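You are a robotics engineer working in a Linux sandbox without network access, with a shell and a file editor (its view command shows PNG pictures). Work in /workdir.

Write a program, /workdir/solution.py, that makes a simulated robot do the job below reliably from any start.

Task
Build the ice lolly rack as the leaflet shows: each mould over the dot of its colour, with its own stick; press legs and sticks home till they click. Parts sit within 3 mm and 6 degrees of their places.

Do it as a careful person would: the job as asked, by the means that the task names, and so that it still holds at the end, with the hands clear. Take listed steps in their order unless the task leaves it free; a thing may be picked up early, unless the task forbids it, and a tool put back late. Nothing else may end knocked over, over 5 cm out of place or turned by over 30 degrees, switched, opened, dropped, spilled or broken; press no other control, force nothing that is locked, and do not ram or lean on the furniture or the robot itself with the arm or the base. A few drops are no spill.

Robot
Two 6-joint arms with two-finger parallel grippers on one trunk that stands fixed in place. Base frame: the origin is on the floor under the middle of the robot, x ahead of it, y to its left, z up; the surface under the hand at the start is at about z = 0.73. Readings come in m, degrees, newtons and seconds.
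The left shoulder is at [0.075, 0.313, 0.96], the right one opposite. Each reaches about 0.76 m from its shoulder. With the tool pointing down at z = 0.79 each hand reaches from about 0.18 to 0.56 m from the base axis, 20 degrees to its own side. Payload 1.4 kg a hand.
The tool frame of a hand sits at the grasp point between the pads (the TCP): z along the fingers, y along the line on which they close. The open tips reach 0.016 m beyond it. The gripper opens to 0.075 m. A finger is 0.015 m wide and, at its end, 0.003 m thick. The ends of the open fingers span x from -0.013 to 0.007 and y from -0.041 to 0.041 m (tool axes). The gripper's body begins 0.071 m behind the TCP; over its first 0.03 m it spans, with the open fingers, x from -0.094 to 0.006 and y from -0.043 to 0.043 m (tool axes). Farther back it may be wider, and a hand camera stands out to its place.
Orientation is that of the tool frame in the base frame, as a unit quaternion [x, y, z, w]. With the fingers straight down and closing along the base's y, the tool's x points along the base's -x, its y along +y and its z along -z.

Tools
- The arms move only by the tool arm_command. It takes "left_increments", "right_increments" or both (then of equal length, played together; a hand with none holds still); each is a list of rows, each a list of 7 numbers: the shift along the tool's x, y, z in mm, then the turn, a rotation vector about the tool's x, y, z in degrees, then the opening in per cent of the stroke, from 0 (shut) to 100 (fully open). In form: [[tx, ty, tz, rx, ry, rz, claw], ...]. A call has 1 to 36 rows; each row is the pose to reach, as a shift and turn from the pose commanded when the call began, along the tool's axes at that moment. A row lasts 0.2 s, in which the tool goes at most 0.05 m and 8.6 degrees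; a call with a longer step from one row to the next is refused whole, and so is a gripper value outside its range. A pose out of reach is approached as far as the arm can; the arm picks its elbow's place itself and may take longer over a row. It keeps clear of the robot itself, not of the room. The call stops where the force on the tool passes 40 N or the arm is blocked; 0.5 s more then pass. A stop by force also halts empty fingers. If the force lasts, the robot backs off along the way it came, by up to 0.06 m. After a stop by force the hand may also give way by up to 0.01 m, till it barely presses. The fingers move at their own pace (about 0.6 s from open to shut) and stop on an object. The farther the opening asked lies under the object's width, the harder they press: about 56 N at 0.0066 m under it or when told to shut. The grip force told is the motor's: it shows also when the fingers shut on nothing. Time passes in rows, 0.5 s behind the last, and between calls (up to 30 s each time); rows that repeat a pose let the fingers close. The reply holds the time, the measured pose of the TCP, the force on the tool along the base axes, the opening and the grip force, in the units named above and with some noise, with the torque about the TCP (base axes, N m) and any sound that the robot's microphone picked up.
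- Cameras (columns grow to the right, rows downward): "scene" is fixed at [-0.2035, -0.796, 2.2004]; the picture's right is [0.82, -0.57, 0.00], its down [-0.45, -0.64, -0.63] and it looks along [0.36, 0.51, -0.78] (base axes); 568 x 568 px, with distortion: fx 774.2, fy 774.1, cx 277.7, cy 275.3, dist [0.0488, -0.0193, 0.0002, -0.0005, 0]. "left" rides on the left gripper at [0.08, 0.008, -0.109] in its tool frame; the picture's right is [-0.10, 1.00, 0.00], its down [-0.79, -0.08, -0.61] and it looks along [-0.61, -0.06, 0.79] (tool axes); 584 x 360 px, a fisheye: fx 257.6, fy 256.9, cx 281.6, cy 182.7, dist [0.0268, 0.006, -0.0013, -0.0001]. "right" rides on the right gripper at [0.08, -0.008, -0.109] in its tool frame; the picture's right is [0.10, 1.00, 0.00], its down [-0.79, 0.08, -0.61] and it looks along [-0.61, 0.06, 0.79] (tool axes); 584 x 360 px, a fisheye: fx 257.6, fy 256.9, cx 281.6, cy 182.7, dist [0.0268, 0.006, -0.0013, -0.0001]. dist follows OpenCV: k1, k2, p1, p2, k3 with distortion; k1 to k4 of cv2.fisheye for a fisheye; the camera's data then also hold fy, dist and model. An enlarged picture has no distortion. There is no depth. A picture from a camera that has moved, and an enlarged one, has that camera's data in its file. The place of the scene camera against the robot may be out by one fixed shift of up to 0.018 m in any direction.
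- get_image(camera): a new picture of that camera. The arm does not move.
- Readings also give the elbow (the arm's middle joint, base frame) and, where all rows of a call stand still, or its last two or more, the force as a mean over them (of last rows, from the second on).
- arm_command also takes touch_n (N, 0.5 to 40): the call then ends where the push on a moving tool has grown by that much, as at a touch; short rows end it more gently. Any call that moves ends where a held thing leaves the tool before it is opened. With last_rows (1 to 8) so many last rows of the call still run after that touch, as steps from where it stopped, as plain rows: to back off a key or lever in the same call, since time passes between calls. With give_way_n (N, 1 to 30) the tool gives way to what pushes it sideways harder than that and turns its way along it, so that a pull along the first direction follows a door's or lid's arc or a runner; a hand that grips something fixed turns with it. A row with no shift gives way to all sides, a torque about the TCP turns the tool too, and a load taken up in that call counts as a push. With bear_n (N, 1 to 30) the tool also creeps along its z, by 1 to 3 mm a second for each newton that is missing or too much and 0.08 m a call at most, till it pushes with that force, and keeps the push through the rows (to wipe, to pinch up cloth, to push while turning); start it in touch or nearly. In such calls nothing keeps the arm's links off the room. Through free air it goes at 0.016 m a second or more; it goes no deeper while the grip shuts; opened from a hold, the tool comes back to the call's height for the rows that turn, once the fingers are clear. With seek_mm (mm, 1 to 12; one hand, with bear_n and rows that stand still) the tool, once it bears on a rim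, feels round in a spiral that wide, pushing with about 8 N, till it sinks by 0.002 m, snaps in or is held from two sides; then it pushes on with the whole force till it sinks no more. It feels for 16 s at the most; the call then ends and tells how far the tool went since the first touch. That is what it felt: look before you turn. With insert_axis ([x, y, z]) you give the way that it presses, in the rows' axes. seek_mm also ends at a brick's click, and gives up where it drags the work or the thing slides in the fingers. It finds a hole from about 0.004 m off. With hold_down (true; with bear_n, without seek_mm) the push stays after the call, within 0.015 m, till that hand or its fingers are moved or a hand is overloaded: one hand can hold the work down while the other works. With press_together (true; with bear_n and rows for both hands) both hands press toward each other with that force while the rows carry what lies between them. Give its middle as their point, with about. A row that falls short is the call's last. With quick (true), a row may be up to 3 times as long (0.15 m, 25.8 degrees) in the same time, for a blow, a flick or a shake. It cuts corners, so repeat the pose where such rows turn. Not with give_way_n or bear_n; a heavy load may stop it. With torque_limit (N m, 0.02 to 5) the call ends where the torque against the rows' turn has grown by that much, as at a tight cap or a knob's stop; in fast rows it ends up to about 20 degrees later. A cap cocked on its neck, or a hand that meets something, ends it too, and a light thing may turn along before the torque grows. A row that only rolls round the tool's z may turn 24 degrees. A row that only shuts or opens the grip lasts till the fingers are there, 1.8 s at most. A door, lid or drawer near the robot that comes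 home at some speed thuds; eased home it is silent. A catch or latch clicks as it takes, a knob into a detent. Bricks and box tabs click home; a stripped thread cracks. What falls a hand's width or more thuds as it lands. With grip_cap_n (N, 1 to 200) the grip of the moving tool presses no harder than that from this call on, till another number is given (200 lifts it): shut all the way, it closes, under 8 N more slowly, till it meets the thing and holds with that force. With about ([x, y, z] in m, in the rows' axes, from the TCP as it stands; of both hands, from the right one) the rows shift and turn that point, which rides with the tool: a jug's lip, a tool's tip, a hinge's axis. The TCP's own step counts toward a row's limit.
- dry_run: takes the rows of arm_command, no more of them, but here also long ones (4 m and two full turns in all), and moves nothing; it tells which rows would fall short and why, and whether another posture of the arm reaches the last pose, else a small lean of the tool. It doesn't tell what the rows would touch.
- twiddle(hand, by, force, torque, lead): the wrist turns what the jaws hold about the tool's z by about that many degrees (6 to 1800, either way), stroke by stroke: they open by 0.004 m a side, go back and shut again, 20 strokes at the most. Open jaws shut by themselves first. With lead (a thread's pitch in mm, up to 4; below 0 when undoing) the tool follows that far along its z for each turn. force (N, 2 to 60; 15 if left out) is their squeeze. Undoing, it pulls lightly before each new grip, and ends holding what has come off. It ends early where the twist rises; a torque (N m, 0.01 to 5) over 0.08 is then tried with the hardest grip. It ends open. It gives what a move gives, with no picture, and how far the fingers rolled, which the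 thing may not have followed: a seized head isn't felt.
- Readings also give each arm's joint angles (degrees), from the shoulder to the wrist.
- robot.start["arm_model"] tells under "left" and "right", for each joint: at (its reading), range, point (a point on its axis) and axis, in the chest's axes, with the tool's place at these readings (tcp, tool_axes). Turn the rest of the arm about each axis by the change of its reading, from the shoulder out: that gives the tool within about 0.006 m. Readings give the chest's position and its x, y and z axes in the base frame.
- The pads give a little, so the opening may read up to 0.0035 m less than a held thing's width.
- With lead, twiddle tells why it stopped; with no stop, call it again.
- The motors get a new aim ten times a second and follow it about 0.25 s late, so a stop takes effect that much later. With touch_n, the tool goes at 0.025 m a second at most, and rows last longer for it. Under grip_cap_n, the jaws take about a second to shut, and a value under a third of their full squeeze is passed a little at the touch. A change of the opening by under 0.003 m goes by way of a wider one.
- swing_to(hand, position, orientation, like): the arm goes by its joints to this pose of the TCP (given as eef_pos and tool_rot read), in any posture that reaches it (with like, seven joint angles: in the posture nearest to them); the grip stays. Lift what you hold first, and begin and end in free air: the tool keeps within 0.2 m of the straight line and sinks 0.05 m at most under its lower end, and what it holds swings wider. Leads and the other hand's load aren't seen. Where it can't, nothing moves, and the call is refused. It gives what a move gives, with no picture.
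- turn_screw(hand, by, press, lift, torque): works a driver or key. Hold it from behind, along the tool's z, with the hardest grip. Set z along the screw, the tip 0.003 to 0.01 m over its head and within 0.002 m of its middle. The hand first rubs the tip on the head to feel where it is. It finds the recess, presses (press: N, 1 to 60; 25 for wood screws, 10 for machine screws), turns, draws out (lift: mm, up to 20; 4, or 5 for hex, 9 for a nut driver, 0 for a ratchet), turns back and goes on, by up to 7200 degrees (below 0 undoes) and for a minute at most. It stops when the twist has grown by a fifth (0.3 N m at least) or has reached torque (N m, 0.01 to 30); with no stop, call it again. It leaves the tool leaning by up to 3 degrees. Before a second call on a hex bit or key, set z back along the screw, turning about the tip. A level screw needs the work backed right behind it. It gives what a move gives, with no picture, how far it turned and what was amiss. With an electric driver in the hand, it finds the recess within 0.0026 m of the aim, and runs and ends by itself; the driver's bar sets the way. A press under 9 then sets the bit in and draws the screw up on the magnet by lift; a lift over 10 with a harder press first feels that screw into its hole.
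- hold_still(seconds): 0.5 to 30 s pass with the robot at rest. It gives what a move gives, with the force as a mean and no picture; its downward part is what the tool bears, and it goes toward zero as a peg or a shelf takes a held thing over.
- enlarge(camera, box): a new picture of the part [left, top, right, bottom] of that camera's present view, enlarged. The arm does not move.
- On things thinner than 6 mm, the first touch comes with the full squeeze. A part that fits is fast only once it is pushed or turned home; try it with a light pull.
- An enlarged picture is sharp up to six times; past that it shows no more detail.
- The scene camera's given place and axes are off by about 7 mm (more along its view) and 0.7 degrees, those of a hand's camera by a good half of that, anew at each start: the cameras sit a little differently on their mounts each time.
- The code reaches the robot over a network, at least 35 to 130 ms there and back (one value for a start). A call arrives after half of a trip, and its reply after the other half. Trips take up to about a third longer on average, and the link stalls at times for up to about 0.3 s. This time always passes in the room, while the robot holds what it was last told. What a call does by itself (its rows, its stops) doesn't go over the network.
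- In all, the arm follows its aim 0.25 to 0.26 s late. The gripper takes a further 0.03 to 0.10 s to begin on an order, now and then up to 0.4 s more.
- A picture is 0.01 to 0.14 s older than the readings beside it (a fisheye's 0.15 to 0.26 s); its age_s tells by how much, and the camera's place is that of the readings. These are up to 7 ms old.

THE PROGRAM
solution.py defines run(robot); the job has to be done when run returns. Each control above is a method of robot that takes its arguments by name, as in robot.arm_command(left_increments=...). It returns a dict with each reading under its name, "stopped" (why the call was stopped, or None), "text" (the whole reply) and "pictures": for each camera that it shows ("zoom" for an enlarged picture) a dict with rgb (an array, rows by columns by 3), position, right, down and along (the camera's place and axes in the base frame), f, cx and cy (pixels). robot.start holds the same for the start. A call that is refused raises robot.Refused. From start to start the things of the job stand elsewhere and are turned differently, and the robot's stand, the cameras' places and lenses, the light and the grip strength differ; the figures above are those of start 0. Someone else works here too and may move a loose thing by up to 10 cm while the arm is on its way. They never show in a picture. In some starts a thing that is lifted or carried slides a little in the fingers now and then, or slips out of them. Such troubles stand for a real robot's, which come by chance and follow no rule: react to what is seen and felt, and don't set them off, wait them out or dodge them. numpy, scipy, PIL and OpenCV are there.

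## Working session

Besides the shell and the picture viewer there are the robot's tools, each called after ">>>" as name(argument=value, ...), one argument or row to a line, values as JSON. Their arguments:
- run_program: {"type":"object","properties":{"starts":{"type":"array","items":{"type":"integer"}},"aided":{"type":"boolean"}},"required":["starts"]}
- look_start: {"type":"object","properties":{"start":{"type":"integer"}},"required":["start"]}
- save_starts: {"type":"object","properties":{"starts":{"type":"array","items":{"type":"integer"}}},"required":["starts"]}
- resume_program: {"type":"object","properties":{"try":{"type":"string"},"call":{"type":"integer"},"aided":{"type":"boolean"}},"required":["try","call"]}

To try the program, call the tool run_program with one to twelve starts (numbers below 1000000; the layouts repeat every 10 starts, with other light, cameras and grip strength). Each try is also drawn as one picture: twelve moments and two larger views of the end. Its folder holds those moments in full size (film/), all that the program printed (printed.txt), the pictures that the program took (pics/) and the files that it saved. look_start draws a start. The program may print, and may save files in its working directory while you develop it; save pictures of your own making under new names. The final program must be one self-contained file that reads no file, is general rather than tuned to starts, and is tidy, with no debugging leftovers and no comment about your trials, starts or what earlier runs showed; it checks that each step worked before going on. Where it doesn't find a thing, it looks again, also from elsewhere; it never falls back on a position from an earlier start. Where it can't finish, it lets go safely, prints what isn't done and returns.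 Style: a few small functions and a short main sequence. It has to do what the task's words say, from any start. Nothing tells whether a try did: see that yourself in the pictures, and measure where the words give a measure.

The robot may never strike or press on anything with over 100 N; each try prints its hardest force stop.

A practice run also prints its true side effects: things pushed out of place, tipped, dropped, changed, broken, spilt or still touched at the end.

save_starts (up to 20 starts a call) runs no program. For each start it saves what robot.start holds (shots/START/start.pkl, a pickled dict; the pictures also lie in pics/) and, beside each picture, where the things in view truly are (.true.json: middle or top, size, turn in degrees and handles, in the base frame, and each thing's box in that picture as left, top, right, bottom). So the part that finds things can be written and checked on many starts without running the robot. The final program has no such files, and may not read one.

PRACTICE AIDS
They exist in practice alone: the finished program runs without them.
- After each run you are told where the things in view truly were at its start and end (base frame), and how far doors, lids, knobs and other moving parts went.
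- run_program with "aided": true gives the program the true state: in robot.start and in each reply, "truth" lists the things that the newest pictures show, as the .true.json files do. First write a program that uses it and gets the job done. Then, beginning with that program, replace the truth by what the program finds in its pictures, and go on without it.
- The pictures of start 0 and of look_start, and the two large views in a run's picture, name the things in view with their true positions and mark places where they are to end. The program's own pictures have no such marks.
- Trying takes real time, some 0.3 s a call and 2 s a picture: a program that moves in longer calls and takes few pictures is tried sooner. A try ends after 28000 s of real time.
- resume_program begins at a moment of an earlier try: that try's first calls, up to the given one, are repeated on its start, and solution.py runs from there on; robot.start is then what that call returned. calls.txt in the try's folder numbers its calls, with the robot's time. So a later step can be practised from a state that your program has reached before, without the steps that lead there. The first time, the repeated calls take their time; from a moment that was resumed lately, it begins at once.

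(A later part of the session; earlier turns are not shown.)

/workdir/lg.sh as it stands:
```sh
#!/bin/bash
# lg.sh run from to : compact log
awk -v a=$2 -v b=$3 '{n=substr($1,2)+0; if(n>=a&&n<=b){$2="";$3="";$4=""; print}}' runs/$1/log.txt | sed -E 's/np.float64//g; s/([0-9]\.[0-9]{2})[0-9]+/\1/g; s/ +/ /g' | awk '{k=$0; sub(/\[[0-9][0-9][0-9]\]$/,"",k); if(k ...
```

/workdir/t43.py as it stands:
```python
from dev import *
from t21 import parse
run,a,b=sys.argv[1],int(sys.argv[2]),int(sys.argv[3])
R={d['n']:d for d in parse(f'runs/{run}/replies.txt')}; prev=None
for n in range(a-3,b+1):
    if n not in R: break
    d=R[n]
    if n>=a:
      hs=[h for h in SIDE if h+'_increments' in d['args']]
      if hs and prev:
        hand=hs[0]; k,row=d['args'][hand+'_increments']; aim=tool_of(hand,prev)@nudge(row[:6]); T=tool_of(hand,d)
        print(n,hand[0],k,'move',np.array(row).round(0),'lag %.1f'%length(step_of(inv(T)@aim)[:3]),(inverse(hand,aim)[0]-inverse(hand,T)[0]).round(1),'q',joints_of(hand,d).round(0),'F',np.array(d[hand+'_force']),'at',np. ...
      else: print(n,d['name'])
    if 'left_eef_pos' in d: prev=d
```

```bash
cd /workdir; cat src/j_parts.py src/k_moves.py
```

```text
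# ---------------------------------------------------------------- the kinds of parts

class Kind:
    """A shape, the ways to grip it, and how it goes into its place (lengths given in mm).

    entry is how far it goes down in all, and drop how much of that it may slide by itself. nose is the height in the
    shape that counts for the fit, and span how far that reaches along y. A part with a thin end is lowered straight
    to the height lead. A blunt one is set down a little aside of its place and with a tilt (degrees about x and y).
    """

    def __init__(self, name, shape, look, entry=0, drop=0, nose=0, span=0, lead=0, aside=(0, 0), tilt=(0, 0), clicks=False):
        self.name, self.shape, self.look, self.tilt, self.clicks = name, shape, look, np.array(tilt), clicks
        self.entry, self.drop, self.span, self.lead = np.array([entry, drop, span, lead]) / 1000
        self.nose, self.aside = nose / 1000 * Z, np.array(aside) / 1000

    def grips(self):
        return Grips(self.shape, np.random.default_rng(0))


class Part:
    """A part, its seat in the base's frame, and the part that it goes onto."""

    def __init__(self, kind, onto=None, y=0, z=0, colour=None):
        self.kind, self.shape, self.look = kind, kind.shape, colour or kind.look
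        self.name = f"{colour} {kind.name}" if colour else kind.name
        self.onto, self.seat = onto, pose((0, y / 1000, z / 1000))
        self.pose, self.score, self.failures = None, 0.0, 0
        self.done = self.clicked = self.seen_home = False

    @property
    def goal(self):
        return self.onto.goal @ inv(self.onto.seat) @ self.seat if self.onto else self.pose

    @property
    def surroundings(self):
        """Points of the part that this one goes onto, near its place."""
        own, under = self.shape.points(self.goal), self.onto.shape.points(self.onto.pose)
        return under[(cdist(under[:, :2], own[:, :2]).min(1) < 0.03) & (under[:, 2] > under[:, 2].max() - 0.02)]


def leaflet_steps(colours):
    """The parts for each step of the leaflet, given the colours of the dots."""
    base = Part(Kind("base", BASE, "white"))
    base.pose, base.score, base.done, base.seen_home = pose(), 1.0, True, True
    pan = Kind("pan", PAN, "grey", entry=11, drop=4, span=115, aside=(3.5, 3.5), tilt=(1, 5))
    leg = Kind("leg", LEG, "grey", entry=10, nose=-12, aside=(3.5, 3), tilt=(8, 5), clicks=True)
    plate = Part(Kind("plate", PLATE, "white", entry=14, drop=2, nose=-6, span=SLOT_Y, aside=(4, 0), tilt=(0, -6.5)), base, 0, 78)
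    mould = Kind("mould", MOULD, None, entry=65, drop=5, lead=14)
    stick = Kind("stick", STICK, None, entry=58, nose=-6, lead=30, clicks=True)
    moulds = [Part(mould, plate, y, 78.5, colour) for y, colour in zip(HOLE_Y, colours)]
    sticks = [Part(stick, onto, y, 93.5, onto.look) for y, onto in zip(HOLE_Y, moulds)]
    return [[base], [Part(pan, base, 0, -11)], [Part(leg, base, y, 2) for y in (SLOT_Y, -SLOT_Y)], [plate], moulds, sticks]


# ---------------------------------------------------------------- taking hold and letting go

SLIDE = np.array([4, 1.2, 4, 4, 8, 4])
FINGERTIP = np.array([0.002, 0, 0.016])


def way_out(arm, T, opening, things, load=None):
    """Two poses by which the tool gets from T into free air, with a load of balls in its frame; or None."""
    back = -T[:3, 2]
    homeward = unit((carry(arm.footing(arm.errors), SHOULDER[arm.hand]) - T[:3, 3]) * (1, 1, 0))
    first = back if load is None else Z
    sides = unit(BEVELS[BEVELS[:, 2] >= 0] + 0.15 * Z)
    plain = [(0.035 * first, 0.03 * then) for then in (first, Z, unit(Z + homeward))]
    winding = [(far * way, 0.06 * then) for way in (first, back, unit(back + Z), *sides) for far in (0.012, 0.03, 0.06)
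               for then in (Z, unit(Z + homeward), back)]
    share = np.array([0, 0.08, 0.2, 0.33, 0.46, 0.6, 0.73, 0.86, 1])[:, None]
    for legs, growth in ((np.array(plain), 0.12), (np.array(winding), 0.12), (np.array(winding), 0)):
        shifts = np.concatenate([share * legs[:, :1], legs[:, :1] + share[2:] * legs[:, 1:]], 1)
        poses = shifted(T, shifts)
        q, spare = arm.solve(poses)
        bodies = [arm.balls(q, opening)] + ([] if load is None else [carry_balls(poses, load)])
        good, roomy = (spare > 1).all(1), 0
        for balls in bodies:
            space = clearance(balls, things + arm.stand, arm.other.balls(), 0.015)
            least = np.minimum(space[:, :1] + growth * length(shifts), 0.003 + 0.02 * growth) - 0.0006
            good &= (space >= least).all(1) & (space[:, -1] > 0.006)
            roomy += np.sqrt(space.clip(0)).mean(1)
        if good.any():
            k = np.argmax(np.where(good, roomy + 0.02 * unit(legs[:, 0]) @ first + arm.room.random.normal(0, 0.002, len(legs)), -1))
            return poses[k, [len(share) - 1, -1]]


def withdraw(arm):
    """Draw the hand, with what it holds, into free air."""
    load = arm.load and carry_balls(arm.in_hand, arm.load.shape.balls)
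    way = way_out(arm, arm.tool, max(arm.opening, arm.width), arm.room.things(arm.load), load)
    if not arm.thread([shifted(arm.tool, 0.04 * Z) if arm.load else backed(arm.tool, 0.04)] if way is None else way):
        raise Trouble(f"the {arm.hand} hand is caught on something")


def let_go(arm, wider=0.009):
    """Open the fingers a little and draw the hand away."""
    arm.set_opening(arm.width + wider)
    arm.load.pose = arm.load.goal if arm.load.done else arm.tool @ arm.in_hand
    arm.load = None
    withdraw(arm)


def held_match(arm, views):
    """The best match for the load, which may have slid or turned between the pads."""
    part, pad, things = arm.load, pose(PAD_POINT), arm.room.things(arm.load)
    moves = step_of(inv(arm.in_hand) @ pad @ SMALL_STEPS @ inv(pad) @ arm.in_hand) / 0.01 * SLIDE[:, None]
    turns = np.array([0, 1, -1, 2.5, -2.5, 4.5, -4.5, 7, -7]) * min(10, 0.6 / part.shape.radius)
    slid = [arm.tool @ pad @ nudge((x, 0, z, 0, turn, 0)) @ inv(pad) @ arm.in_hand
            for x, z in ((0, 0), (0, 8), (8, 0), (-8, 0)) for turn in turns]
    match = best_fit(part.shape, part.look, slid[:3], views, moves.T @ moves, things, (0.006, 0.012))
    if match.score < 0.78:
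        match = better(match, best_fit(part.shape, part.look, slid[3:], views, moves.T @ moves, things, enough=0.8))
    if match.score < 0.55 and len(views) > 2 and not part.shape.rim:
        middle = carry(part.pose, part.shape.middle)
        starts = guesses(part.shape, part.look, views, ANY_TURNS[:3000], middle - 0.04, middle + 0.04, 8)
        match = better(match, best_fit(part.shape, part.look, starts, views, [8] * 6, things))
    return match


def watch(arm, sharp, *more):
    """Measure how the load lies in the hand, to so many metres. Returns the pictures, which show more points too."""
    part, views = arm.load, []
    points = np.vstack([part.shape.points(arm.tool @ arm.in_hand), *more])
    own = arm.look(widened(points, 0.015))
    for view in chain([own], islice(close_views(arm.other, points, part, 0.04, 0.15, [own]), 4)):
        views.append(view)
        match = held_match(arm, views)
        note("watch", match.score, 1e3 * match.blur(part.shape.points(match.pose)), step_of(inv(arm.tool) @ match.pose @ inv(arm.in_hand)), arm.width, view=view, draw=[(match.pose, part.shape)])
        if match.score > 0.78 and match.blur(part.shape.points(match.pose)) < sharp:
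            break
    if match.score < 0.45:
        if arm.width < 0.001:
            arm.lose()
        raise Trouble(f"the {part.name} is not seen well in the hand")
    arm.in_hand = inv(arm.tool) @ match.pose
    return views


def grasp(arm, part, grip, width, way_in, square):
    """Go to a part, see just where it is, and shut the fingers on it. square is the grip without its skew."""
    planned, points = part.pose, part.shape.points(part.pose)
    arm.travel(arm.solve(way_in[1])[0])
    if not arm.sees(points[length(points - (planned @ grip)[:3, 3]) < 0.06]):
        arm.thread(way_in[:1])
    view, things = arm.look(part.shape.points(planned, 0.014)), arm.room.things(part)
    T, score, *_ = best_fit(part.shape, part.look, [planned], [view], [1.5] * 6, things, (0.005, 0.008), 0.7)
    note("pre-grasp", score, step_of(inv(planned) @ T), view=view, draw=[(T, part.shape)])
    if score < 0.4:
        T, (shown, *_, covered) = planned, outline(view, part.shape, planned, things)
        if len(shown) > 20 + covered / 2:
            raise Trouble(f"the {part.name} is no longer where it was")
    there = arm.thread([T @ inv(planned) @ way_in[0], T @ grip]) and arm.settle(T @ grip, 0.0015)
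    miss, opening = step_of(inv(arm.tool) @ T @ grip), arm.opening
    if there:
        arm.set_opening(0)
    note("gripped", miss, arm.width, width)
    if not there or abs(arm.width - width) > 0.005:
        arm.set_opening(opening)
        arm.trace(T @ inv(planned) @ way_in, 0.007)
        raise Trouble(f"the fingers have missed the {part.name}")
    arm.load, arm.in_hand = part, nudge(miss * (1, 0, 1, 0, 1, 0)) @ inv(square)
    return T @ inv(planned)


def pick_up(arm, part, numbers):
    """Pick a part up with a grip. Returns False, with nothing touched, if there is no way to it."""
    arm.other.park()
    things = arm.room.things(part)
    (grip, square), (width, _), _ = part.kind.grips.make(numbers * np.array([[1] * 7, [1] * 5 + [0] * 2]))
    opening, T = opening_for(width, numbers), part.pose @ grip
    way_in = way_out(arm, T, opening, things + [(part.pose, part.shape)])
    lift = way_out(arm, T, width, things if part.failures < 2 else arm.room.fixed, carry_balls(inv(grip), part.shape.balls))
    if way_in is None or lift is None:
        return False
    arm.set_opening(opening)
    try:
        arm.route(arm.solve(way_in[1])[0], 0.02)
    except NoWay:
        return False
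    lift, start = grasp(arm, part, grip, width, way_in, square) @ lift, arm.tool
    if not arm.thread(lift):
        arm.thread([start] if gap(arm.tool, start)[0] < gap(lift[0], start)[0] + 0.005 else [lift[0], start], 0.012)
        let_go(arm)
        raise Trouble(f"the {part.name} is caught on something")
    return True


def touch(room, spot, way=np.zeros(3)):
    """Set the shut fingertips of a hand on a spot from which they can go some way. Returns the arm and the tool's pose."""
    poses = shifted(ANY_TURNS[ANY_TURNS[:, 2, 2] < -0.45], spot) @ pose(-FINGERTIP)
    shifts = (0.007 * Z, 0.04 * Z, way + 0.04 * Z)
    costs = np.array([sum(pose_costs(arm, shifted(poses, by), 0.003, room.things()) for by in shifts)
                      + 8 * (1 + poses[:, 2, 2]) + 99 * bool(arm.load) for arm in room.arms])
    if costs.min() > 10:
        raise NoWay("no finger reaches the spot to press on")
    which, k = np.unravel_index(costs.argmin(), costs.shape)
    arm, T = room.arms[which], poses[k]
    arm.other.park()
    arm.set_opening(0.003)
    arm.travel(arm.solve(shifted(T, 0.04 * Z))[0])
    if not arm.thread([shifted(T, 0.005 * Z)]):
        raise Trouble(f"the {arm.hand} hand is caught on something")
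    arm.trace([shifted(T, -0.002 * Z)], 0.0025)
    return arm, T


def lift_off(arm):
    arm.push(arm.tool, FINGERTIP, -0.5 * Z, 4)
    arm.thread([shifted(arm.tool, 0.04 * Z)])


def drag(room, part):
    """Slide a part with a fingertip to where it can be gripped best."""
    start, points, things, costs = part.pose, part.shape.points(part.pose), room.things(part), {}
    spot = points[np.argmax(points[:, 2] - 2 * length((points - carry(start, part.shape.middle))[:, :2]))]
    for way in np.c_[np.vstack([0.035 * OCTAGON, 0.07 * OCTAGON]), np.zeros(16)]:
        space = clearance(carry_balls(shifted(start, np.linspace(0, way, 8)), part.shape.balls), things)
        if space.min() > min(space[0], 0) - 0.002:
            part.pose = shifted(start, way)
            costs[tuple(way)] = min(pick_grips(arm, part, things)[1].min(initial=99) for arm in room.arms) + 20 * length(way)
    part.pose = start
    note("drag", costs)
    if costs:
        way = np.array(min(costs, key=costs.get))
        arm, T = touch(room, spot, way)
        arm.push(T, FINGERTIP, -2 * Z, 3)
        arm.push(shifted(T, way), FINGERTIP, -2 * Z, 12)
        part.pose = shifted(start, way)
        lift_off(arm)


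def fetch(room, part):
    """Pick the part up in the way that suits the rest of its journey best. A hard one is left for later at first."""
    options, grips = [], part.kind.grips
    for arm in room.arms:
        numbers, costs = pick_grips(arm, part, room.things(part))
        able = np.flatnonzero(costs < (2.5, 6, 4, 10)[part.failures % 4])
        if len(able):
            T, width, _ = grips.make(numbers[able] * (1, 1, 1, 1, 1, 0, 0))
            onward = place_costs(arm, part, T, width).min(0)
            if (costs[able] + onward).min() > costs[0] + 2.5:
                after = onward_costs(arm.other, part)
                for k in np.sort(thinned(numbers[able, :5], 1.5 * grips.cell))[:40]:
                    onward[k] = min(onward[k], (grips.beside(T[k], width[k]) + after).min())
            options += zip(costs[able] + onward, [arm] * len(able), numbers[able])
    for cost, arm, numbers in sorted(options, key=lambda option: option[0])[:20]:
        note("try", arm.hand, cost, numbers)
        if cost < 20 and pick_up(arm, part, numbers):
            return arm
    if part.failures:
        drag(room, part)
    raise NoWay(f"neither hand can get at the {part.name}")


def hand_over(giver, grip, width, T):
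    """Pass the load at the pose T to the other hand, which takes it with a grip; not so if it has slid in the fingers."""
    taker, part, before = giver.other, giver.load, giver.in_hand
    if clearance(giver.balls(giver.solve(T @ inv(before))[0])[None], [], taker.balls(), 0.1)[0] < 0.1:
        taker.park()
    giver.travel(giver.solve(T @ inv(before))[0])
    taker.set_opening(width + 0.012)
    watch(giver, 0.0016)
    far, angle = gap(before, giver.in_hand)
    if far > 0.004 or angle > 6:
        return giver
    part.pose = giver.tool @ giver.in_hand
    grasp(taker, part, grip, width, np.array([backed(part.pose @ grip, by) for by in (0.03, 0.06)]), grip)
    let_go(giver, 0.012)
    return taker


def ready_hand(arm):
    """Pass the load from hand to hand till it is held so that it can go into its place."""
    part, grips = arm.load, arm.load.kind.grips
    for _ in range(7):
        own = held_costs(arm).min()
        passed = grips.beside(inv(arm.in_hand), arm.width + 0.001) + onward_costs(arm.other, part) if own > 3 else np.zeros(0)
        better = [k for k in np.argsort(passed)[:30] if passed[k] < (own - 0.5 if own < 10 else 20)]
        meetings = ((k, meeting(arm, grips.T[k], grips.width[k])) for k in better)
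        k, T = next(((k, T) for k, T in meetings if T is not None), (None, None))
        note("own", arm.hand, own, "pass", None if k is None else (passed[k], grips.width[k], step_of(grips.T[k]), step_of(T)))
        if T is None and own < 10:
            return arm
        if T is None:
            break
        arm = hand_over(arm, grips.T[k], grips.width[k], T)
        dump(arm.room, "passed " + part.name)
    raise NoWay(f"the {part.name} can't be brought into a fitting grip")


def put_down(arm):
    """Lay the load on a free spot of the board."""
    room, shape = arm.room, arm.load.shape
    arm.other.park()
    poses = ANY_WAY_UP[room.random.integers(len(ANY_WAY_UP), size=9000)] @ pose(-shape.middle)
    height = -shape.points(poses)[..., 2].min(1)
    poses = shifted(poses, np.c_[room.random.uniform((-0.16, -0.4), (0.05, 0.4), (len(poses), 2)), height + BOARD_Z / 1000 + 0.001])
    keep = np.flatnonzero(arm.solve(shifted(poses, 0.05 * Z) @ inv(arm.in_hand))[1] > 3)
    keep = keep[np.argsort(height[keep])[:1500]]
    space = clearance(carry_balls(poses[keep], shape.balls), room.things(arm.load)[len(GROUND):], most=0.04)
    cost = pose_costs(arm, poses[keep] @ inv(arm.in_hand), arm.width + 0.009, room.things(arm.load))
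    T = poses[keep[np.argmin(cost + 100 * height[keep] + 0.05 / space.clip(0.001))]] @ inv(arm.in_hand)
    arm.travel(arm.solve(shifted(T, 0.05 * Z))[0])
    arm.trace([T], 0.007)
    let_go(arm)
```

```bash
cd /workdir; cat src/l_place.py src/m_main.py; cat exp/devlog.py exp/b70.py
```

```text
# ---------------------------------------------------------------- putting a part in its place

CORNERS = np.array([(1, 1), (-1, -1), (1, -1), (-1, 1)])
LEVEL = X + Y


def held_at(arm, shift, turn=(0, 0, 0)):
    """The tool's pose with the load's nose shifted from its place, and the load turned about the nose."""
    nose = arm.load.kind.nose
    return arm.load.goal @ pose(nose + shift, turn) @ pose(-nose) @ inv(arm.in_hand)


def offset(arm, y=0.0):
    """How far the load's nose, or a point beside it, is from its place."""
    point = arm.load.kind.nose + y * Y
    return carry(inv(arm.load.goal) @ arm.tool @ arm.in_hand, point) - point


def height(arm):
    """How far the higher end of the load is above its place."""
    return max(offset(arm, side * arm.load.kind.span)[2] for side in (1, -1))


def push(arm, T, force, rows):
    arm.push(T, carry(arm.in_hand, arm.load.kind.nose), arm.load.goal[:3, :3] @ force, rows)


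def raised(arm, level):
    """The tool's pose with the load lifted straight up till its nose is at least that far above its place."""
    return shifted(arm.tool, max(level - offset(arm)[2], 0) * Z)


def leaning(kind, corner):
    """The shift and the turn with which a part starts toward a corner of its seat."""
    return np.r_[-kind.aside * corner, 0], np.r_[kind.tilt * corner[::-1] * (-1, 1), 0]


def easy_corners(arm):
    """The corners of the seat, those first toward which the arm tilts the load most easily."""
    kind, poses = arm.load.kind, []
    for corner in CORNERS:
        aside, turn = leaning(kind, corner)
        poses += [held_at(arm, aside + level * Z, turn) for level in (kind.entry, kind.entry + 0.008)]
    return CORNERS[np.argsort(pose_costs(arm, np.array(poses), arm.width, arm.room.things(arm.load)).reshape(4, 2).sum(1))]


def line_up(arm):
    """Hold the load over its place and measure both. Tells if the load is about where it was thought to be."""
    room, part, before = arm.room, arm.load, arm.in_hand
    q, spare = arm.solve(held_at(arm, (part.kind.entry + 0.022) * Z))
    if clearance(arm.balls(q)[None], [], arm.other.balls(), 0.04)[0] < 0.035:
        arm.other.park()
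    arm.travel(q)
    views = watch(arm, 0.0012, part.surroundings)
    if not sight_seat(room, part.onto, views):
        views += islice(close_views(arm.other, part.surroundings, part.onto, 0.04, 0.4, views), 2)
        if not sight_seat(room, part.onto, views):
            find_rack(arm.other)
            raise Trouble(f"the {part.onto.name} is no longer where it was")
    arm.in_hand = inv(arm.tool) @ held_match(arm, views).pose
    note("in hand", step_of(arm.in_hand @ inv(before)))
    if held_costs(arm)[0] > 13:
        raise Trouble(f"the {part.name} has slid in the fingers")
    return length(part.shape.points(arm.in_hand) - part.shape.points(before)).max() < 0.015


def lower_in(arm):
    """Let the load's thin end down into its seat. Tells if nothing was in the way."""
    kind = arm.load.kind
    above = held_at(arm, (kind.entry + 0.007) * Z)
    arm.trace([raised(arm, kind.entry + 0.007), above], 0.006)
    arm.settle(above, 0.0012)
    arm.trace([held_at(arm, (kind.entry - 0.014) * Z)], 0.004)
    show("entered", arm)
    if height(arm) > kind.entry - 0.005:
        return False
    arm.trace([held_at(arm, kind.lead * Z)], 0.007)
    show("lowered", arm)
    return height(arm) < kind.lead + 0.012


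def feel_in(arm, corner, tap):
    """Set the tilted load down beside its place, draw it across till it sinks, and right it. Tells if it is in."""
    kind = arm.load.kind
    aside, turn = leaning(kind, corner)
    over = held_at(arm, aside + tap + (kind.entry + 0.005) * Z, turn)
    arm.trace([raised(arm, kind.entry + 0.005), over], 0.006)
    arm.settle(over, 0.0006)
    show("over", arm)
    arm.trace([shifted(over, -0.008 * Z)], 0.0025)
    show("low", arm)
    across = [share * aside for share in (1, 0, -0.6, -1.2, -1.8)]
    along = [y * Y for y in (0.0025, 0.005, 0, -0.0025, -0.005) if kind.span]
    for aim in tap + np.array(across + along):
        for _ in range(3):
            now, before = offset(arm), height(arm)
            push(arm, held_at(arm, aim + (now[2] - 0.0015) * Z, turn), 250 * (aim - now) * LEVEL - 2.2 * Z, 3)
            show("feel %s" % (aim * 1e3)[:2], arm)
            if not 0.6 * kind.entry < height(arm) < before - 0.001:
                break
        if height(arm) < 0.6 * kind.entry:
            break
    push(arm, held_at(arm, offset(arm) - 0.0015 * Z), -2.2 * Z, 6)
    show("upright", arm)
    return height(arm) < 0.6 * kind.entry


def press_home(arm, force, most, aim=np.zeros(3)):
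    """Push the load straight down, the harder the more it sticks, till it is down or has clicked there."""
    room, part = arm.room, arm.load
    while force < most and length(offset(arm) * LEVEL) < 0.008 and height(arm) > (-0.005 if part.kind.clicks else 0.0025):
        before, snaps, clicked = height(arm), room.snaps, part.clicked
        push(arm, held_at(arm, aim + max(offset(arm)[2] - 0.007, -0.001) * Z), -force * Z, 4)
        show("press %g" % force, arm)
        part.clicked |= part.kind.clicks and (room.missing_clicks <= 0 or room.snaps > snaps and height(arm) < 0.003)
        if clicked or part.clicked and room.missing_clicks <= 0:
            break
        force += 1.6 * (before - height(arm) < 0.003)


def press_stick(arm):
    """Press the stick into its mould. While its plug stands on the mould's rim, set it down again a little elsewhere."""
    press_home(arm, 1, 10)
    for aim in np.c_[np.vstack([(0, 0), CORNERS * (0.0022, 0.0016)]), np.zeros(5)]:
        if arm.load.clicked or height(arm) < 0.0045:
            break
        push(arm, arm.tool, -0.5 * Z, 5)
        over = held_at(arm, aim + (offset(arm)[2] + 0.002) * Z)
        arm.trace([shifted(arm.tool, 0.002 * Z), over], 0.003)
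        arm.settle(over, 0.001)
        show("again", arm)
        press_home(arm, 2.6, 10, aim)


def put_in(arm):
    """Bring the load into its place and let go of it there."""
    room, part, kind = arm.room, arm.load, arm.load.kind
    arm.in_hand, part.clicked = arm.in_hand @ HALF_TURNS[held_costs(arm).argmin()], False
    for attempt in range(4):
        if not line_up(arm):
            continue
        dump(room, "above " + part.name)
        if kind.lead:
            part.done = lower_in(arm)
            if part.done and kind.clicks:
                press_stick(arm)
        else:
            missing, corner = room.missing_clicks, easy_corners(arm)[attempt % 2]
            part.done = any(feel_in(arm, corner, tap * Y) or kind.clicks and room.missing_clicks < missing for tap in (0, 0.0012, -0.0012))
            part.clicked = kind.clicks and room.missing_clicks <= missing
            if part.done and not part.clicked:
                press_home(arm, 3, 10 if kind.clicks else 7)
                part.done = part.clicked or height(arm) < kind.drop + 0.003
        if kind.clicks or not kind.lead:
            push(arm, arm.tool, -1.0 * Z, 5)
            show("relaxed", arm)
        if part.done:
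            return let_go(arm)
        arm.trace([raised(arm, kind.entry + 0.02)], 0.006)
    raise Trouble(f"the {part.name} does not go into its place")


# ---------------------------------------------------------------- checking and pressing what is in the rack

def placed_match(room, part, views):
    """The best match for a part in its place, or on the way into it."""
    shifts = [level * Z for level in np.arange(0, part.kind.entry / 2 + 0.007, 0.006)]
    starts = [part.goal @ pose(shift) for shift in shifts + [(x, y, 0.006) for x, y in 0.005 * CORNERS]]
    return best_fit(part.shape, part.look, starts, views, [3] * 6, room.things(part), (0.005,), 0.72)


def rise(part, T):
    """How far a part at the pose T stands out of its seat; infinite if it is not in the seat at all."""
    moves = part.shape.points(T) - min((part.shape.points(part.goal @ turn) for turn in HALF_TURNS),
                                       key=lambda points: length(points - part.shape.points(T)).max())
    inside = length(moves * LEVEL).max() < 0.012 and np.abs(moves[:, 2]).max() < part.kind.entry - 0.003
    return np.abs(moves[:, 2].mean()) + 0.3 * np.ptp(moves[:, 2]) if inside else np.inf


def seen_rise(room, part, views):
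    """How far the pictures show the part to stand out of its seat, going by the rack in them or by the arms alone."""
    sight_seat(room, part.onto.onto if part.shape is STICK else part.onto, views)
    match = placed_match(room, part, views)
    for view in views: note("sits", part.name, match.score, step_of(inv(part.goal) @ match.pose), 1e3 * rise(part, match.pose), view=view, draw=[(match.pose, part.shape)])
    return min(rise(part, shifted(match.pose, z * Z)) for z in (0, room.parts[0].pose[2, 3])) if match.score > 0.4 else np.inf


def placed_views(room, part, count):
    """Pictures from close by of a part's place."""
    points = np.vstack([part.shape.points(part.goal), part.surroundings])
    return list(islice(close_views(nearer_arm(room, part.goal[:3, 3]), points, part), count))


LIGHT = [-3 * Z, -6 * Z]
FIRM = [-4 * Z, -7 * Z, -10 * Z, -13 * Z]
ROCKING = [-4 * Z, -8 * Z, 1.5 * Y - 6 * Z, -1.5 * Y - 6 * Z]
STIRRING = [(x, y, -down) for x, y in 1.1 * CORNERS for down in (2.5, 9)]


def press_on(room, part, forces):
    """Press on the top of a part in the rack with the fingertips, with one force after the other, till it clicks."""
    top = part.shape.corners[:, 2].max() * Z + (0.019 * X if part.shape is MOULD else 0)
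    seen, snaps = placed_match(room, part, placed_views(room, part, 2)), room.snaps
    spot, goal = carry(seen.pose if seen.score > 0.45 else part.goal, top), carry(part.goal, top)
    arm, T = touch(room, spot)
    for force in forces:
        for _ in range(5):
            tip = carry(arm.tool, FINGERTIP)
            if room.snaps > snaps and (part.shape is LEG or room.missing_clicks <= 0) or length((tip - spot) * LEVEL) > 0.012:
                break
            arm.push(shifted(T, (goal - spot) * LEVEL + (max(tip[2] - 0.004, goal[2]) - spot[2]) * Z), FINGERTIP, np.array(force), 4)
            note("  press on", part.name, force, (carry(arm.tool, FINGERTIP) - goal) * 1e3, room.missing_clicks)
            if carry(arm.tool, FINGERTIP)[2] > tip[2] - 0.003:
                break
    lift_off(arm)


def secure(room):
    """Press on legs and sticks till no click is missing. After any pop the legs come first, since they pop out easily."""
    legs, sticks = ([part for part in room.parts if part.done and part.shape is shape] for shape in (LEG, STICK))
    unsure = [part for part in sticks if not part.clicked]
    rounds = [(unsure, FIRM), (legs, ROCKING), (unsure, STIRRING), (sticks, FIRM), (legs, ROCKING), (sticks, STIRRING)]
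    harder, pops_before = ((part, forces) for parts, forces in rounds for part in parts), dict.fromkeys(legs, -1)
    for _ in range(10 + 8 * len(sticks)):
        due = [(leg, LIGHT) for leg in sorted(legs, key=pops_before.get) if pops_before[leg] < room.pops]
        part, forces = next(chain(due, harder), (None, None))
        if part is None or room.missing_clicks <= 0:
            break
        pops_before[part] = room.pops
        with going_on(room):
            press_on(room, part, forces)
    for part in sticks:
        part.clicked = room.missing_clicks <= 0


def leeway(part):
    """How far a part may seem to stand out. Whether a stick is quite home is told better by its click than by pictures."""
    return 0.009 if part.shape is STICK and part.clicked else 0.003


def confirm(room, part):
    """See that a part sits in its place; press it down if it stands out."""
    points, most = widened(np.vstack([part.shape.points(part.goal), part.surroundings]), 0.015), leeway(part)
    out = seen_rise(room, part, [arm.look(points) for arm in room.arms if arm.sees(points)])
    for attempt in range(3):
        if out < most:
            break
        if attempt == 1 and out < np.inf:
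            press_on(room, part, FIRM if part.shape is STICK else LIGHT)
        elif attempt == 1:
            find_rack(nearer_arm(room, part.goal[:3, 3]))
        out = seen_rise(room, part, placed_views(room, part, 3))
    part.seen_home = out < most
    if not part.seen_home:
        part.done = part.shape is STICK and (part.clicked or out < np.inf)
        raise Trouble(f"the {part.name} does not sit in its place")


# ---------------------------------------------------------------- the job

def take_stock(room):
    """Calibrate the arms, read the dots and find the parts. Returns the steps of the leaflet."""
    find_base(room)
    views = []
    for arm in room.arms:
        calibrate_arm(arm)
        views += survey(arm)
    steps = leaflet_steps(dot_colours(views))
    room.fixed, room.parts = GROUND + WOODWORK + PALE_THINGS, sum(steps, [])
    find_parts(room, views)
    note([(part.name, round(float(part.score), 2)) for part in room.parts])
    dump(room, "surveyed")
    return steps


def bring(room, part):
    """Take a part from wherever it is to its place, and see that it sits there."""
    arm = next((arm for arm in room.arms if arm.load is part), None)
    if arm is None:
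        locate(room, part)
        part.done = rise(part, part.pose) < (np.inf if part.shape is STICK else 0.0025)
    if not part.done:
        arm = arm or fetch(room, part)
        dump(room, "held " + part.name)
        put_in(ready_hand(arm))
    part.pose = part.goal
    if part.shape is STICK and not part.clicked:
        secure(room)
    confirm(room, part)
    dump(room, "done " + part.name)


def get_clear(room, keep):
    """After a step that failed, bring the hands into free air, and lay down what they hold unless it is to be kept."""
    for arm in sorted(room.arms, key=lambda arm: arm.load is not None):
        with contextlib.suppress(Trouble):
            if arm.load and (arm.load.done or arm.other.load):
                let_go(arm)
            elif arm.room_for(arm.q[None], 0.02)[0] < 0.012:
                withdraw(arm)
            if arm.load and not keep:
                put_down(arm)


@contextlib.contextmanager
def going_on(room, part=None):
    """Go on after a step that makes trouble, and count that against the part."""
    try:
        yield
    except Trouble as trouble:
        print(f"{trouble}.")
        note("TROUBLE", trouble)
        if part:
            part.failures += 1
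        get_clear(room, keep=bool(part) and part.failures % 3 > 0)


def do_step(room, parts):
    """Fit the parts of one step. One that makes trouble is tried again, after the others unless it is in a hand."""
    waiting = [part for part in parts if part.onto and part.onto.done and not part.done]
    while waiting:
        part = waiting.pop(0)
        note("=====", part.name, part.failures)
        with going_on(room, part):
            bring(room, part)
        if part.failures < 12 and not part.done:
            waiting.insert(0 if any(arm.load for arm in room.arms) else len(waiting), part)


def review(room):
    """Look the rack over, and see to each mould without a stick and each stick that does not show in its place."""
    covered = [part.onto for part in room.parts if part.done]
    for arm in room.arms:
        doubtful = [part for part in room.parts if part.done and part.look in COLOURS and part not in covered
                    and part.seat[1, 3] * SIDE[arm.hand] > 0]
        with going_on(room):
            if doubtful:
                arm.other.park()
                views = list(islice(close_views(arm, np.vstack([part.shape.points(part.goal) for part in doubtful]), steepness=0.3), 3))
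                doubtful = [part for part in doubtful if seen_rise(room, part, views) > leeway(part)]
        for part in doubtful:
            with going_on(room):
                confirm(room, part)


def build(room, steps):
    """Go through the leaflet, as far as the parts in place allow."""
    for step in steps:
        do_step(room, step)
        if step is steps[-1]:
            review(room)
        secure(room)
        if not (any if step[0].look in COLOURS else all)(part.done for part in step):
            break


def report(room):
    missing = [part.name for part in room.parts if not (part.done and part.seen_home)] if room.parts else ["all parts"]
    print("Not in place: " + ", ".join(missing) + "." if missing else "All parts are in place.")
    if room.missing_clicks > 0:
        print(f"{room.missing_clicks} of the legs and sticks did not click home.")


def run(robot):
    room = Room(robot)
    with going_on(room):
        steps = take_stock(room)
        build(room, steps)
        if room.missing_clicks > 0 or not all(part.done for part in room.parts):
            build(room, steps)
    get_clear(room, keep=False)
    for arm in room.arms:
        with going_on(room):
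            arm.park()
    report(room)


import pickle, time, traceback, os, json
np.set_printoptions(precision=2,suppress=True,linewidth=170)
BUDGET=[9e9]; _N=[0]; _ROOM=[None]; LOG=open('log.txt','w')
def note(*a,view=None,draw=()):
    f=lambda x: '%.4g'%x if isinstance(x,float) else str(x)
    tag=''
    if view is not None:
        from PIL import Image
        im=view.rgb.copy()
        for T,s in [d for d in draw if d[0] is not None]:
            for p in outline(view,s,T)[1]: cv2.circle(im,tuple(np.rint(p*16).astype(int)),14,(255,0,255),-1,cv2.LINE_AA,4)
        _N[0]+=1; tag='[%03d]'%_N[0]; Image.fromarray(im).save('n%03d.jpg'%_N[0],quality=88)
    r=_ROOM[0]; print('#%d t%.0f r%.0f c%.0f'%(r.robot.n,r.reply['t'],time.time()-r.robot.t0,time.process_time()) if r else '',*map(f,a),tag,file=LOG,flush=True)
class Logged:
    def __init__(self, robot):
        self._r=robot; self.start=robot.start; self.Refused=robot.Refused; self.n=0; self.t0=time.time(); self.f=open('replies.txt','w'); self.tf=open('truth.jsonl','w')
    def __getattr__(self,name):
        def f(**k):
            if time.time()-self.t0>BUDGET[0]: raise TimeoutError('budget')
            r=getattr(self._r,name)(**k); self.n+=1
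            if name in('get_image','enlarge') and r.get('truth'): print(json.dumps([self.n,r['truth']],default=str),file=self.tf,flush=True)
            if 'heard' in r['text']: note('   HEARD',[l for l in r['text'].splitlines() if l.startswith('heard')])
            short={a:(b if not a.endswith('increments') else (len(b),b[-1])) for a,b in k.items()}
            print('##',self.n,name,short,'\n',r['text'] if name not in('get_image','enlarge') else '',file=self.f,flush=True)
            return r
        return f
def show(tag,arm):
    r=arm.room.reply
    note('  ',tag,(offset(arm)*1e3).round(1),'h%.1f'%(height(arm)*1e3),turn_of(inv(arm.load.goal)@arm.tool@arm.in_hand).round(1),r[arm.hand+'_force'],'m%d'%arm.room.missing_clicks)
def dump(room,name):
    d=dict(robot_pose=room.robot_pose,clicks=(room.snaps,room.pops),reply={k:v for k,v in room.reply.items() if k!='pictures'},n=room.robot.n,
      arms=[dict({k:v for k,v in a.__dict__.items() if k not in('room','load')},load=room.parts.index(a.load) if a.load else None) for a in room.arms],
      parts=[{k:v for k,v in p.__dict__.items() if k not in('kind','shape','onto')} for p in room.parts])
    for a in d['arms']:
        v=copy.copy(a['fisheye']); v.smooth=v.depth=v.rgb=None; v.maps={}; a['fisheye']=v.__dict__
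    pickle.dump(d,open('state_%04d_%s.pkl'%(room.robot.n,name.replace(' ','_')),'wb'))
def restore(robot,path):
    d=pickle.load(open(path,'rb'))
    room=Room.__new__(Room); room.robot=robot; room.reply={**d['reply']}; room.random=np.random.default_rng(0); room.snaps,room.pops=d['clicks'] if isinstance(d.get('clicks'),tuple) else (d.get('clicks',0),0); room.robot_pose=d['robot_pose']; robot.n=d['n']
    room.fixed=GROUND+WOODWORK+PALE_THINGS; room.arms=[]; room.steps=leaflet_steps(list(COLOURS)); room.parts=sum(room.steps,[])
    if len(d['parts'])==16:
        for p,s in zip(room.parts[1:],d['parts']): p.pose,p.score=s['pose'],s['score']
    else:
        for p,s in zip(room.parts,d['parts']): p.__dict__.update(s)
    for s in d['arms']:
        a=Arm.__new__(Arm); a.__dict__.update(s); a.room=room; v=View.__new__(View); v.__dict__.update(s['fisheye']); a.fisheye=v; a.load=None if s['load'] is None else room.parts[s['load']]; room.arms.append(a); a.__dict__.setdefault('aim',tool_of(a.hand,room.reply)); a.__dict__.setdefault('in_hand',None); a.__dict__.setdefault('swivel',a.read[0])
    _ROOM[0]=room
    return room
_run=run; _init=Room.__init__
def _init2(self,robot): _init(self,robot); _ROOM[0]=self
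Room.__init__=_init2
def run(robot):
    try: _run(Logged(robot))
    except Exception: traceback.print_exc(file=LOG); LOG.flush(); print('CRASH')
BUDGET[0]=95*60
```

```bash
cd /workdir; python3 t43.py 024_start74 785 815; ./lg.sh 024_start74 770 830 220
```

```text
785 r 18 move [  82.  324.   94.  -38.  -30. -106.   27.] lag 4.5 [ 0.2  0.8 -0.2 -0.8 -0.1 -0.4] q [  4.  -5. 124.  22. -10. -57.] F [-0.7 -0.6  0.8] at [ 0.43 -0.28  0.95] 
786 r 5 move [-76.  57.  43.  -4. -11. -25.  27.] lag 3.3 [-0.4 -0.7  0.2  0.5 -0.5  0.3] q [ 19.  -1. 129.  10. -12. -71.] F [ 0.6 -0.3  1.2] at [ 0.44 -0.18  0.93] 
787 hold_still
788 enlarge
789 r 12 move [-111.  114.   60.    8.   51.  -42.   27.] lag 4.7 [-0.5  0.4 -0.4 -1.2  0.4 -1. ] q [ 66.  42. 107.  31.  61. -54.] F [ 0.  -1.5  0.8] at [ 0.35 -0.05  0.86] 
790 hold_still
791 enlarge
792 r 3 move [-0. -0.  0.  0. -0. -0.  4.] lag 1.7 [-0.   0.  -0.1  0.7 -0.   0.7] q [ 66.  42. 107.  30.  61. -55.] F [0.1 0.2 0.7] at [ 0.35 -0.05  0.86] 
793 r 18 move [ 71.   6.  86. -47.  14. 105.   4.] lag 1.1 [-0.2  0.3 -0.2  0.2 -0.3  0.2] q [31. 38. 81. 57. 22. 27.] F [-1.7 -1.5  0. ] at [ 0.43 -0.13  0.86] 
794 r 9 move [-84. -21. -20. -17.  10.  51.   4.] lag 1.1 [ 0.   0.2 -0.5  0.4  0.1 -0.1] q [16. 41. 66. 62.  1. 63.] F [-1.8 -0.8 -0.9] at [ 0.51 -0.14  0.91] 
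795 r 6 move [ 2. -9. 34.  1. -0.  0.  4.] lag 2.2 [-0.   0.3  0.   0.  -0.1 -0. ] q [16. 42. 72. 55.  2. 63.] F [-0.3  1.5  1.3] at [ 0.5  -0.14  0.87] 
796 r 2 move [ 0. -1.  2.  0.  0. -0.  4.] lag 1.0 [-0.  -0.1 -0.   0.  -0.  -0. ] q [16. 42. 72. 55.  2. 63.] F [-0.8  0.9  0. ] at [ 0.5  -0.14  0.87] 
797 r 2 move [-0.  0. -1. -0. -0.  0.  4.] lag 1.3 [ 0.  -0.1 -0.  -0.   0.1  0. ] q [16. 42. 72. 55.  2. 63.] F [-2.5 -0.2 -1. ] at [ 0.5  -0.14  0.87] 
798 r 2 move [-0.  1. -1. -0. -0.  0.  4.] lag 1.2 [ 0.  -0.1 -0.  -0.   0.1  0.1] q [16. 42. 72. 55.  2. 63.] F [-0.8  0.1 -0.8] at [ 0.5  -0.14  0.87] 
799 r 4 move [ 1. -0.  6. -0. -0.  0.  4.] lag 3.7 [ 0.  -0.1  1.1 -1.  -0.  -0.1] q [16. 42. 72. 55.  2. 63.] F [3.2 1.3 3.3] at [ 0.5  -0.14  0.87] snap
800 r 5 move [-0.  0. -2.  0.  0.  0.  4.] lag 1.6 [ 0.   0.3 -0.9  1.   0.1  0.1] q [16. 42. 72. 55.  2. 63.] F [4.8 1.7 1.6] at [ 0.5  -0.14  0.87] 
801 r 4 move [ -3.   4. -21.  -0.  -0.   0.   4.] lag 6.8 [ 0.1 -0.3 -0.8  0.3 -0.  -0.1] q [16. 42. 69. 59.  1. 63.] F [-1.2  0.1 -1.3] at [ 0.5  -0.14  0.88] 
802 r 4 move [ -3.   6. -23.  -0.  -0.  -0.   4.] lag 5.4 [-0.   0.1  0.9 -0.6 -0.   0.1] q [16. 41. 64. 64.  2. 63.] F [-2.3  0.2 -1. ] at [ 0.51 -0.14  0.91] 
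803 r 8 move [-109. -104.   99.   31.  -21.  -12.    4.] lag 2.1 [-0.1  0.4 -0.9  0.8  0.2 -0.6] q [10. 59. 58. 64. 36. 51.] F [-3.9 -0.3  0.1] at [ 0.52 -0.28  0.81] 
804 hold_still
805 enlarge
806 r 13 move [-77. -61.  50. -65.  12. -39.   4.] lag 46.8 [-0.1  0.5 -0.5 11.9  0.3 -0.2] q [-18.  72.  29.  66. -32. -27.] F [-26.4   9.9   0. ] at [ 0.59 -0.4   0.83] 
807 r 5 move [ 46.  43. -27.  -1.  16. -21.   4.] lag 61.5 [  5.2 -13.7  15.    5.9  11.  -22.6] q [-19.  72.  33.  67. -33. -27.] F [-23.6   7.8  -3.4] at [ 0.57 -0.4   0.81] 
808 r 7 move [ 25.  34. -67. -20.  -6.  34.   4.] lag 11.1 [-0.2  0.1  1.3  1.8  0.1  0.3] q [-28.  61.  52.  64. -54.  -6.] F [11.1 -8.5 -1.8] at [ 0.53 -0.41  0.87] 
809 hold_still
810 enlarge
811 r 4 move [ 34. -38. -17.  17.   6.   9.   4.] lag 1.9 [ 0.   0.7 -1.1  0.5  0.2  0.1] q [-29.  57.  55.  70. -37.  -3.] F [-0.5  1.   0. ] at [ 0.49 -0.43  0.86] 
812 hold_still
813 enlarge
814 r 12 move [ 37. 126. 109.  48. -36.   7.   4.] lag 1.4 [ 0.1 -0.8  1.2 -1.1  0.1 -0.1] q [11. 44. 76. 47. 30. 52.] F [ 2.   0.4 -0.1] at [ 0.53 -0.26  0.85] 
815 hold_still
#778 HEARD ['heard: snap']
#799 HEARD ['heard: snap']
#802 ===== red stick 0
#806 STOPPED right stopped in row 13 (right hand): the force on the tool passed its limit at 40 N (the readings are from after the stop); the commanded pose is now the measured one 0.00
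#807 STOPPED right stopped in row 1 (right hand): the force on the tool passed its limit at 40 N (the readings are from after the stop); the commanded pose is now the measured one 0.00
#810 inspect 0.45 [ 1.4 -0.45 1.92 -0.45 0.01 -4.17] [132]
#810 inspect wider 0.02 0.45 [133]
#819 inspect wider 0.13 0.75 [134]
#819 try right 3.13 [ 1. 1. -5.3 -28.12 331.88 0.21 3.38]
#823 pre-grasp 0.91 [ 0.82 -0.34 -0.02 -0. 0.04 -0.14] [135]
#828 gripped [-0.47 -0.17 0.03 -0.14 -0.05 0.15] 0.01 0.01
#830 own right 60.75 pass ((2.41), (0.00), array([ -3.84, -0. , 27.94, -167.2 , -0. , 66.67]), array([-131.81, 152.48, 151.26, -66.91, -106.57, -101.48]))
```

```bash
cd /workdir; cat dev2.py rp.py t43.py lg.sh ev.sh st.sh; cat fake.py
```

```text
from dev import *
import lib, io, re, time
exec(open('/workdir/exp/devlog.py').read().split("def restore")[0].replace("LOG=open('log.txt','w')","LOG=sys.stdout"))
exec("def restore"+open('/workdir/exp/devlog.py').read().split("def restore")[1].split("_run=run")[0])
class R0:
    Refused=RuntimeError; n=0; t0=0
def state(run,pat,k=0):
    f=sorted(glob.glob(f'/workdir/runs/{run}/state_*{pat}*.pkl'))[k]; return restore(R0(),f)
"""views of a recorded run, rebuilt with the run's calibration"""
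from dev2 import *
from t21 import parse
class Rec:
    def __init__(s,run):
        s.run=run; s.room=state(run,'surveyed'); s.R={d['n']:d for d in parse(f'/workdir/runs/{run}/replies.txt')}
        pics=[p for p in sorted(glob.glob(f'/workdir/runs/{run}/pics/*.png'),key=lambda p:int(os.path.basename(p).split('_')[0])) if not os.path.basename(p).startswith('000')]
        s.pics=dict(zip([n for n,d in s.R.items() if d['name'] in('get_image','enlarge')],pics))
    def goto(s,n):
        while 'left_eef_pos' not in s.R[n]: n-=1
        s.room.reply=s.R[n]
        for a in s.room.arms: a.aim=tool_of(a.hand,s.R[n]); a.swivel=a.read[0]
    def arm(s,n): return s.room.arms[s.R[n]['args']['camera']=='right']
    def view(s,n): s.goto(n); return s.arm(n).view_of(loadpic(s.pics[n]))
from dev import *
from t21 import parse
run,a,b=sys.argv[1],int(sys.argv[2]),int(sys.argv[3])
R={d['n']:d for d in parse(f'runs/{run}/replies.txt')}; prev=None
for n in range(a-3,b+1):
    if n not in R: break
    d=R[n]
    if n>=a:
      hs=[h for h in SIDE if h+'_increments' in d['args']]
      if hs and prev:
        hand=hs[0]; k,row=d['args'][hand+'_increments']; aim=tool_of(hand,prev)@nudge(row[:6]); T=tool_of(hand,d)
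        print(n,hand[0],k,'move',np.array(row).round(0),'lag %.1f'%length(step_of(inv(T)@aim)[:3]),(inverse(hand,aim)[0]-inverse(hand,T)[0]).round(1),'q',joints_of(hand,d).round(0),'F',np.array(d[hand+'_force']),'at',np.array(d[hand+'_eef_pos']).round(3),d.get('heard',''))
      else: print(n,d['name'])
    if 'left_eef_pos' in d: prev=d
#!/bin/bash
# lg.sh run from to : compact log
awk -v a=$2 -v b=$3 '{n=substr($1,2)+0; if(n>=a&&n<=b){$2="";$3="";$4=""; print}}' runs/$1/log.txt | sed -E 's/np.float64//g; s/([0-9]\.[0-9]{2})[0-9]+/\1/g; s/ +/ /g' | awk '{k=$0; sub(/\[[0-9][0-9][0-9]\]$/,"",k); if(k!=p) print; p=k}' | cut -c1-${4:-130}
#!/bin/bash
# ev.sh run : one-line event list
grep -E "=====|TROUBLE|HEARD|STOPPED" runs/$1/log.txt | awk '{$2="";$3="";$4=""; printf "%s|", $0}' | sed -E "s/ +/ /g; s/heard: //g; s/HEARD //g; s/===== //g; s/[]['#]//g; s/TROUBLE the /!/g; s/ mould/M/g; s/ stick/S/g; s/ 0\|/|/g; s/does not sit in its place/nosit/g; s/is caught on something/caught/g; s/snap/+/g; s/pop/-/g; s/, //g" | cut -c1-${2:-2500}; echo
#!/bin/bash
# st.sh run pattern : fetch history of a part
awk -v pat="$2" '/=====/{p=($0~pat)} p' runs/$1/log.txt | grep -E "=====|inspect |try|pre-grasp|gripped|TROUBLE|drag" | awk '{$2="";$3="";$4=""; print}' | sed -E 's/np.float64//g; s/([0-9]\.[0-9]{3})[0-9]+/\1/g; s/ +/ /g' | cut -c1-110 | awk '/ try /{n++; last=$0; next} {if(n) print last" ("n")"; n=0; print}'
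"""offline kinematic stand-in: perception stubbed, planning real"""
import sys, os, time, pickle, traceback
sys.path.insert(0,'/workdir')
import lib
from dev import *
T0=time.time()
class Fake:
    Refused=RuntimeError
    def __init__(s,start,room): s.start=start; s.room=room; s.n=0; s.t=0; s.aim={h:tool_of(h,start) for h in SIDE}; s.open={h:.075 for h in SIDE}; s.stop={h:0 for h in SIDE}; s.pics=0; s.text=''
    def reply(s):
        r=dict(stopped=None,text=s.text,t=s.t); s.text=''
        for h,T in s.aim.items():
            q,sp=inverse(h,T); sg=-SIDE[h]
            if sp<-2: print('   !!! joint limit',h,q,sp)
            r[h+'_eef_pos']=T[:3,3]; r[h+'_tool_rot']=Rotation.from_matrix(T[:3,:3]).as_quat(); r[h+'_opening']=max(s.open[h],s.stop[h]); r[h+'_force']=np.zeros(3)
            r[h+'_joint angles']=[sg*q[0],q[1],0,q[2],q[3],90+sg*q[4],sg*q[5]]
        s.n+=1; return r
    def arm_command(s,**k):
        for h in SIDE:
            rows=k.get(h+'_increments')
            if rows:
                P=np.array([np.eye(4)]+[nudge(r[:6]) for r in rows]); far,ang=gap(P[:-1],P[1:])
                assert far.max()<=.05 and ang.max()<=8.6 and len(rows)<=36,(far,ang)
                s.aim[h]=s.aim[h]@P[-1]; s.open[h]=rows[-1][6]/100*.075; s.t+=.2*len(rows)+.65
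                if s.open[h]>s.stop[h]+.002 and s.open[h]>0 and getattr(s,'held',{}).get(h): s.stop[h]=0; s.held[h]=False
        return s.reply()
    def hold_still(s,seconds): s.t+=seconds+.15; return s.reply()
def note(*a,view=None,draw=()):
    f=lambda x: '%.4g'%x if isinstance(x,float) else str(x)
    if a[0]=='  press on': R.snaps+=1
    if a[0] in('in hand','watch','onto','pre-grasp','sits','inspect','gripped'): return
    print('#%d t%.0f c%.0f'%(R.robot.n,R.robot.t,time.time()-T0),*map(f,a),flush=True)
def show(tag,arm):
    if tag.startswith('press') and not arm.load.clicked: arm.room.snaps+=arm.load.kind.clicks*(arm.room.random.random()>MISS)
MISS=float(os.environ.get('MISS',0))
lib.note=note; lib.show=show; lib.dump=lambda *a:None
def look(self,points=None):
    self.room.call('hold_still',seconds=.5); self.room.robot.pics+=1; self.room.robot.n+=1
    v=View.__new__(View); v.T=self.camera_at(self.read,self.errors); v.size=np.array([584,360]); v.f=self.fisheye.f; v.centre=self.fisheye.centre; v.dist=self.fisheye.dist; return v
Arm.look=look
lib.fit=lambda shape,look,T,views,*a,**k:Match(T,.95,np.eye(6)*1e-2 if len(views)>1 else np.eye(6)*9)
lib.guesses=lambda *a,**k:[]
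lib.outline=None
def push(self,T,point,force,rows):
    if force[2]<-.9 and self.load: T=held_at(self,np.zeros(3))
    self.follow(np.linspace(self.q,self.solve(T)[0],rows+1)[1:])
Arm.push=push
_grasp=lib.grasp
def grasp(arm,part,grip,width,*a):
    _so=arm.set_opening
    def so(o,**k):
        if o==0: R.robot.stop[arm.hand]=width-.001; R.robot.held[arm.hand]=True
        _so(o,**k)
    arm.set_opening=so
    try: return _grasp(arm,part,grip,width,*a)
    finally: del arm.set_opening
lib.grasp=grasp
def setup(i):
    global R
    room=load(i); room.views=None; F=pickle.load(open(f'/workdir/v/found{i}.pkl','rb'))
    room.steps=leaflet_steps(list(COLOURS)); room.parts=sum(room.steps,[])
    for p,k in zip(room.parts[1:],(13,14,15,12,*range(12))):
        T=shifted(F[k],.001*Z); h=clearance(carry_balls(T[None],p.shape.balls),room.fixed)[0]; p.pose=shifted(T,-Z*min(h,0)); p.score=.9
    room.robot=Fake(room.robot.start,room); room.robot.held={}; room.reply=room.robot.reply(); R=room
    return room
if __name__=='__main__':
  for i in map(int,sys.argv[1:]):
    room=setup(i); print('LAYOUT',i); T0=time.time()
    try: build(room,room.steps)
    except Exception: traceback.print_exc(file=sys.stdout)
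    print('END',i,[p.name for p in room.parts if not p.done],'calls',room.robot.n,'pics',room.robot.pics,'t',round(room.robot.t),'cpu',round(time.time()-T0),flush=True)
```

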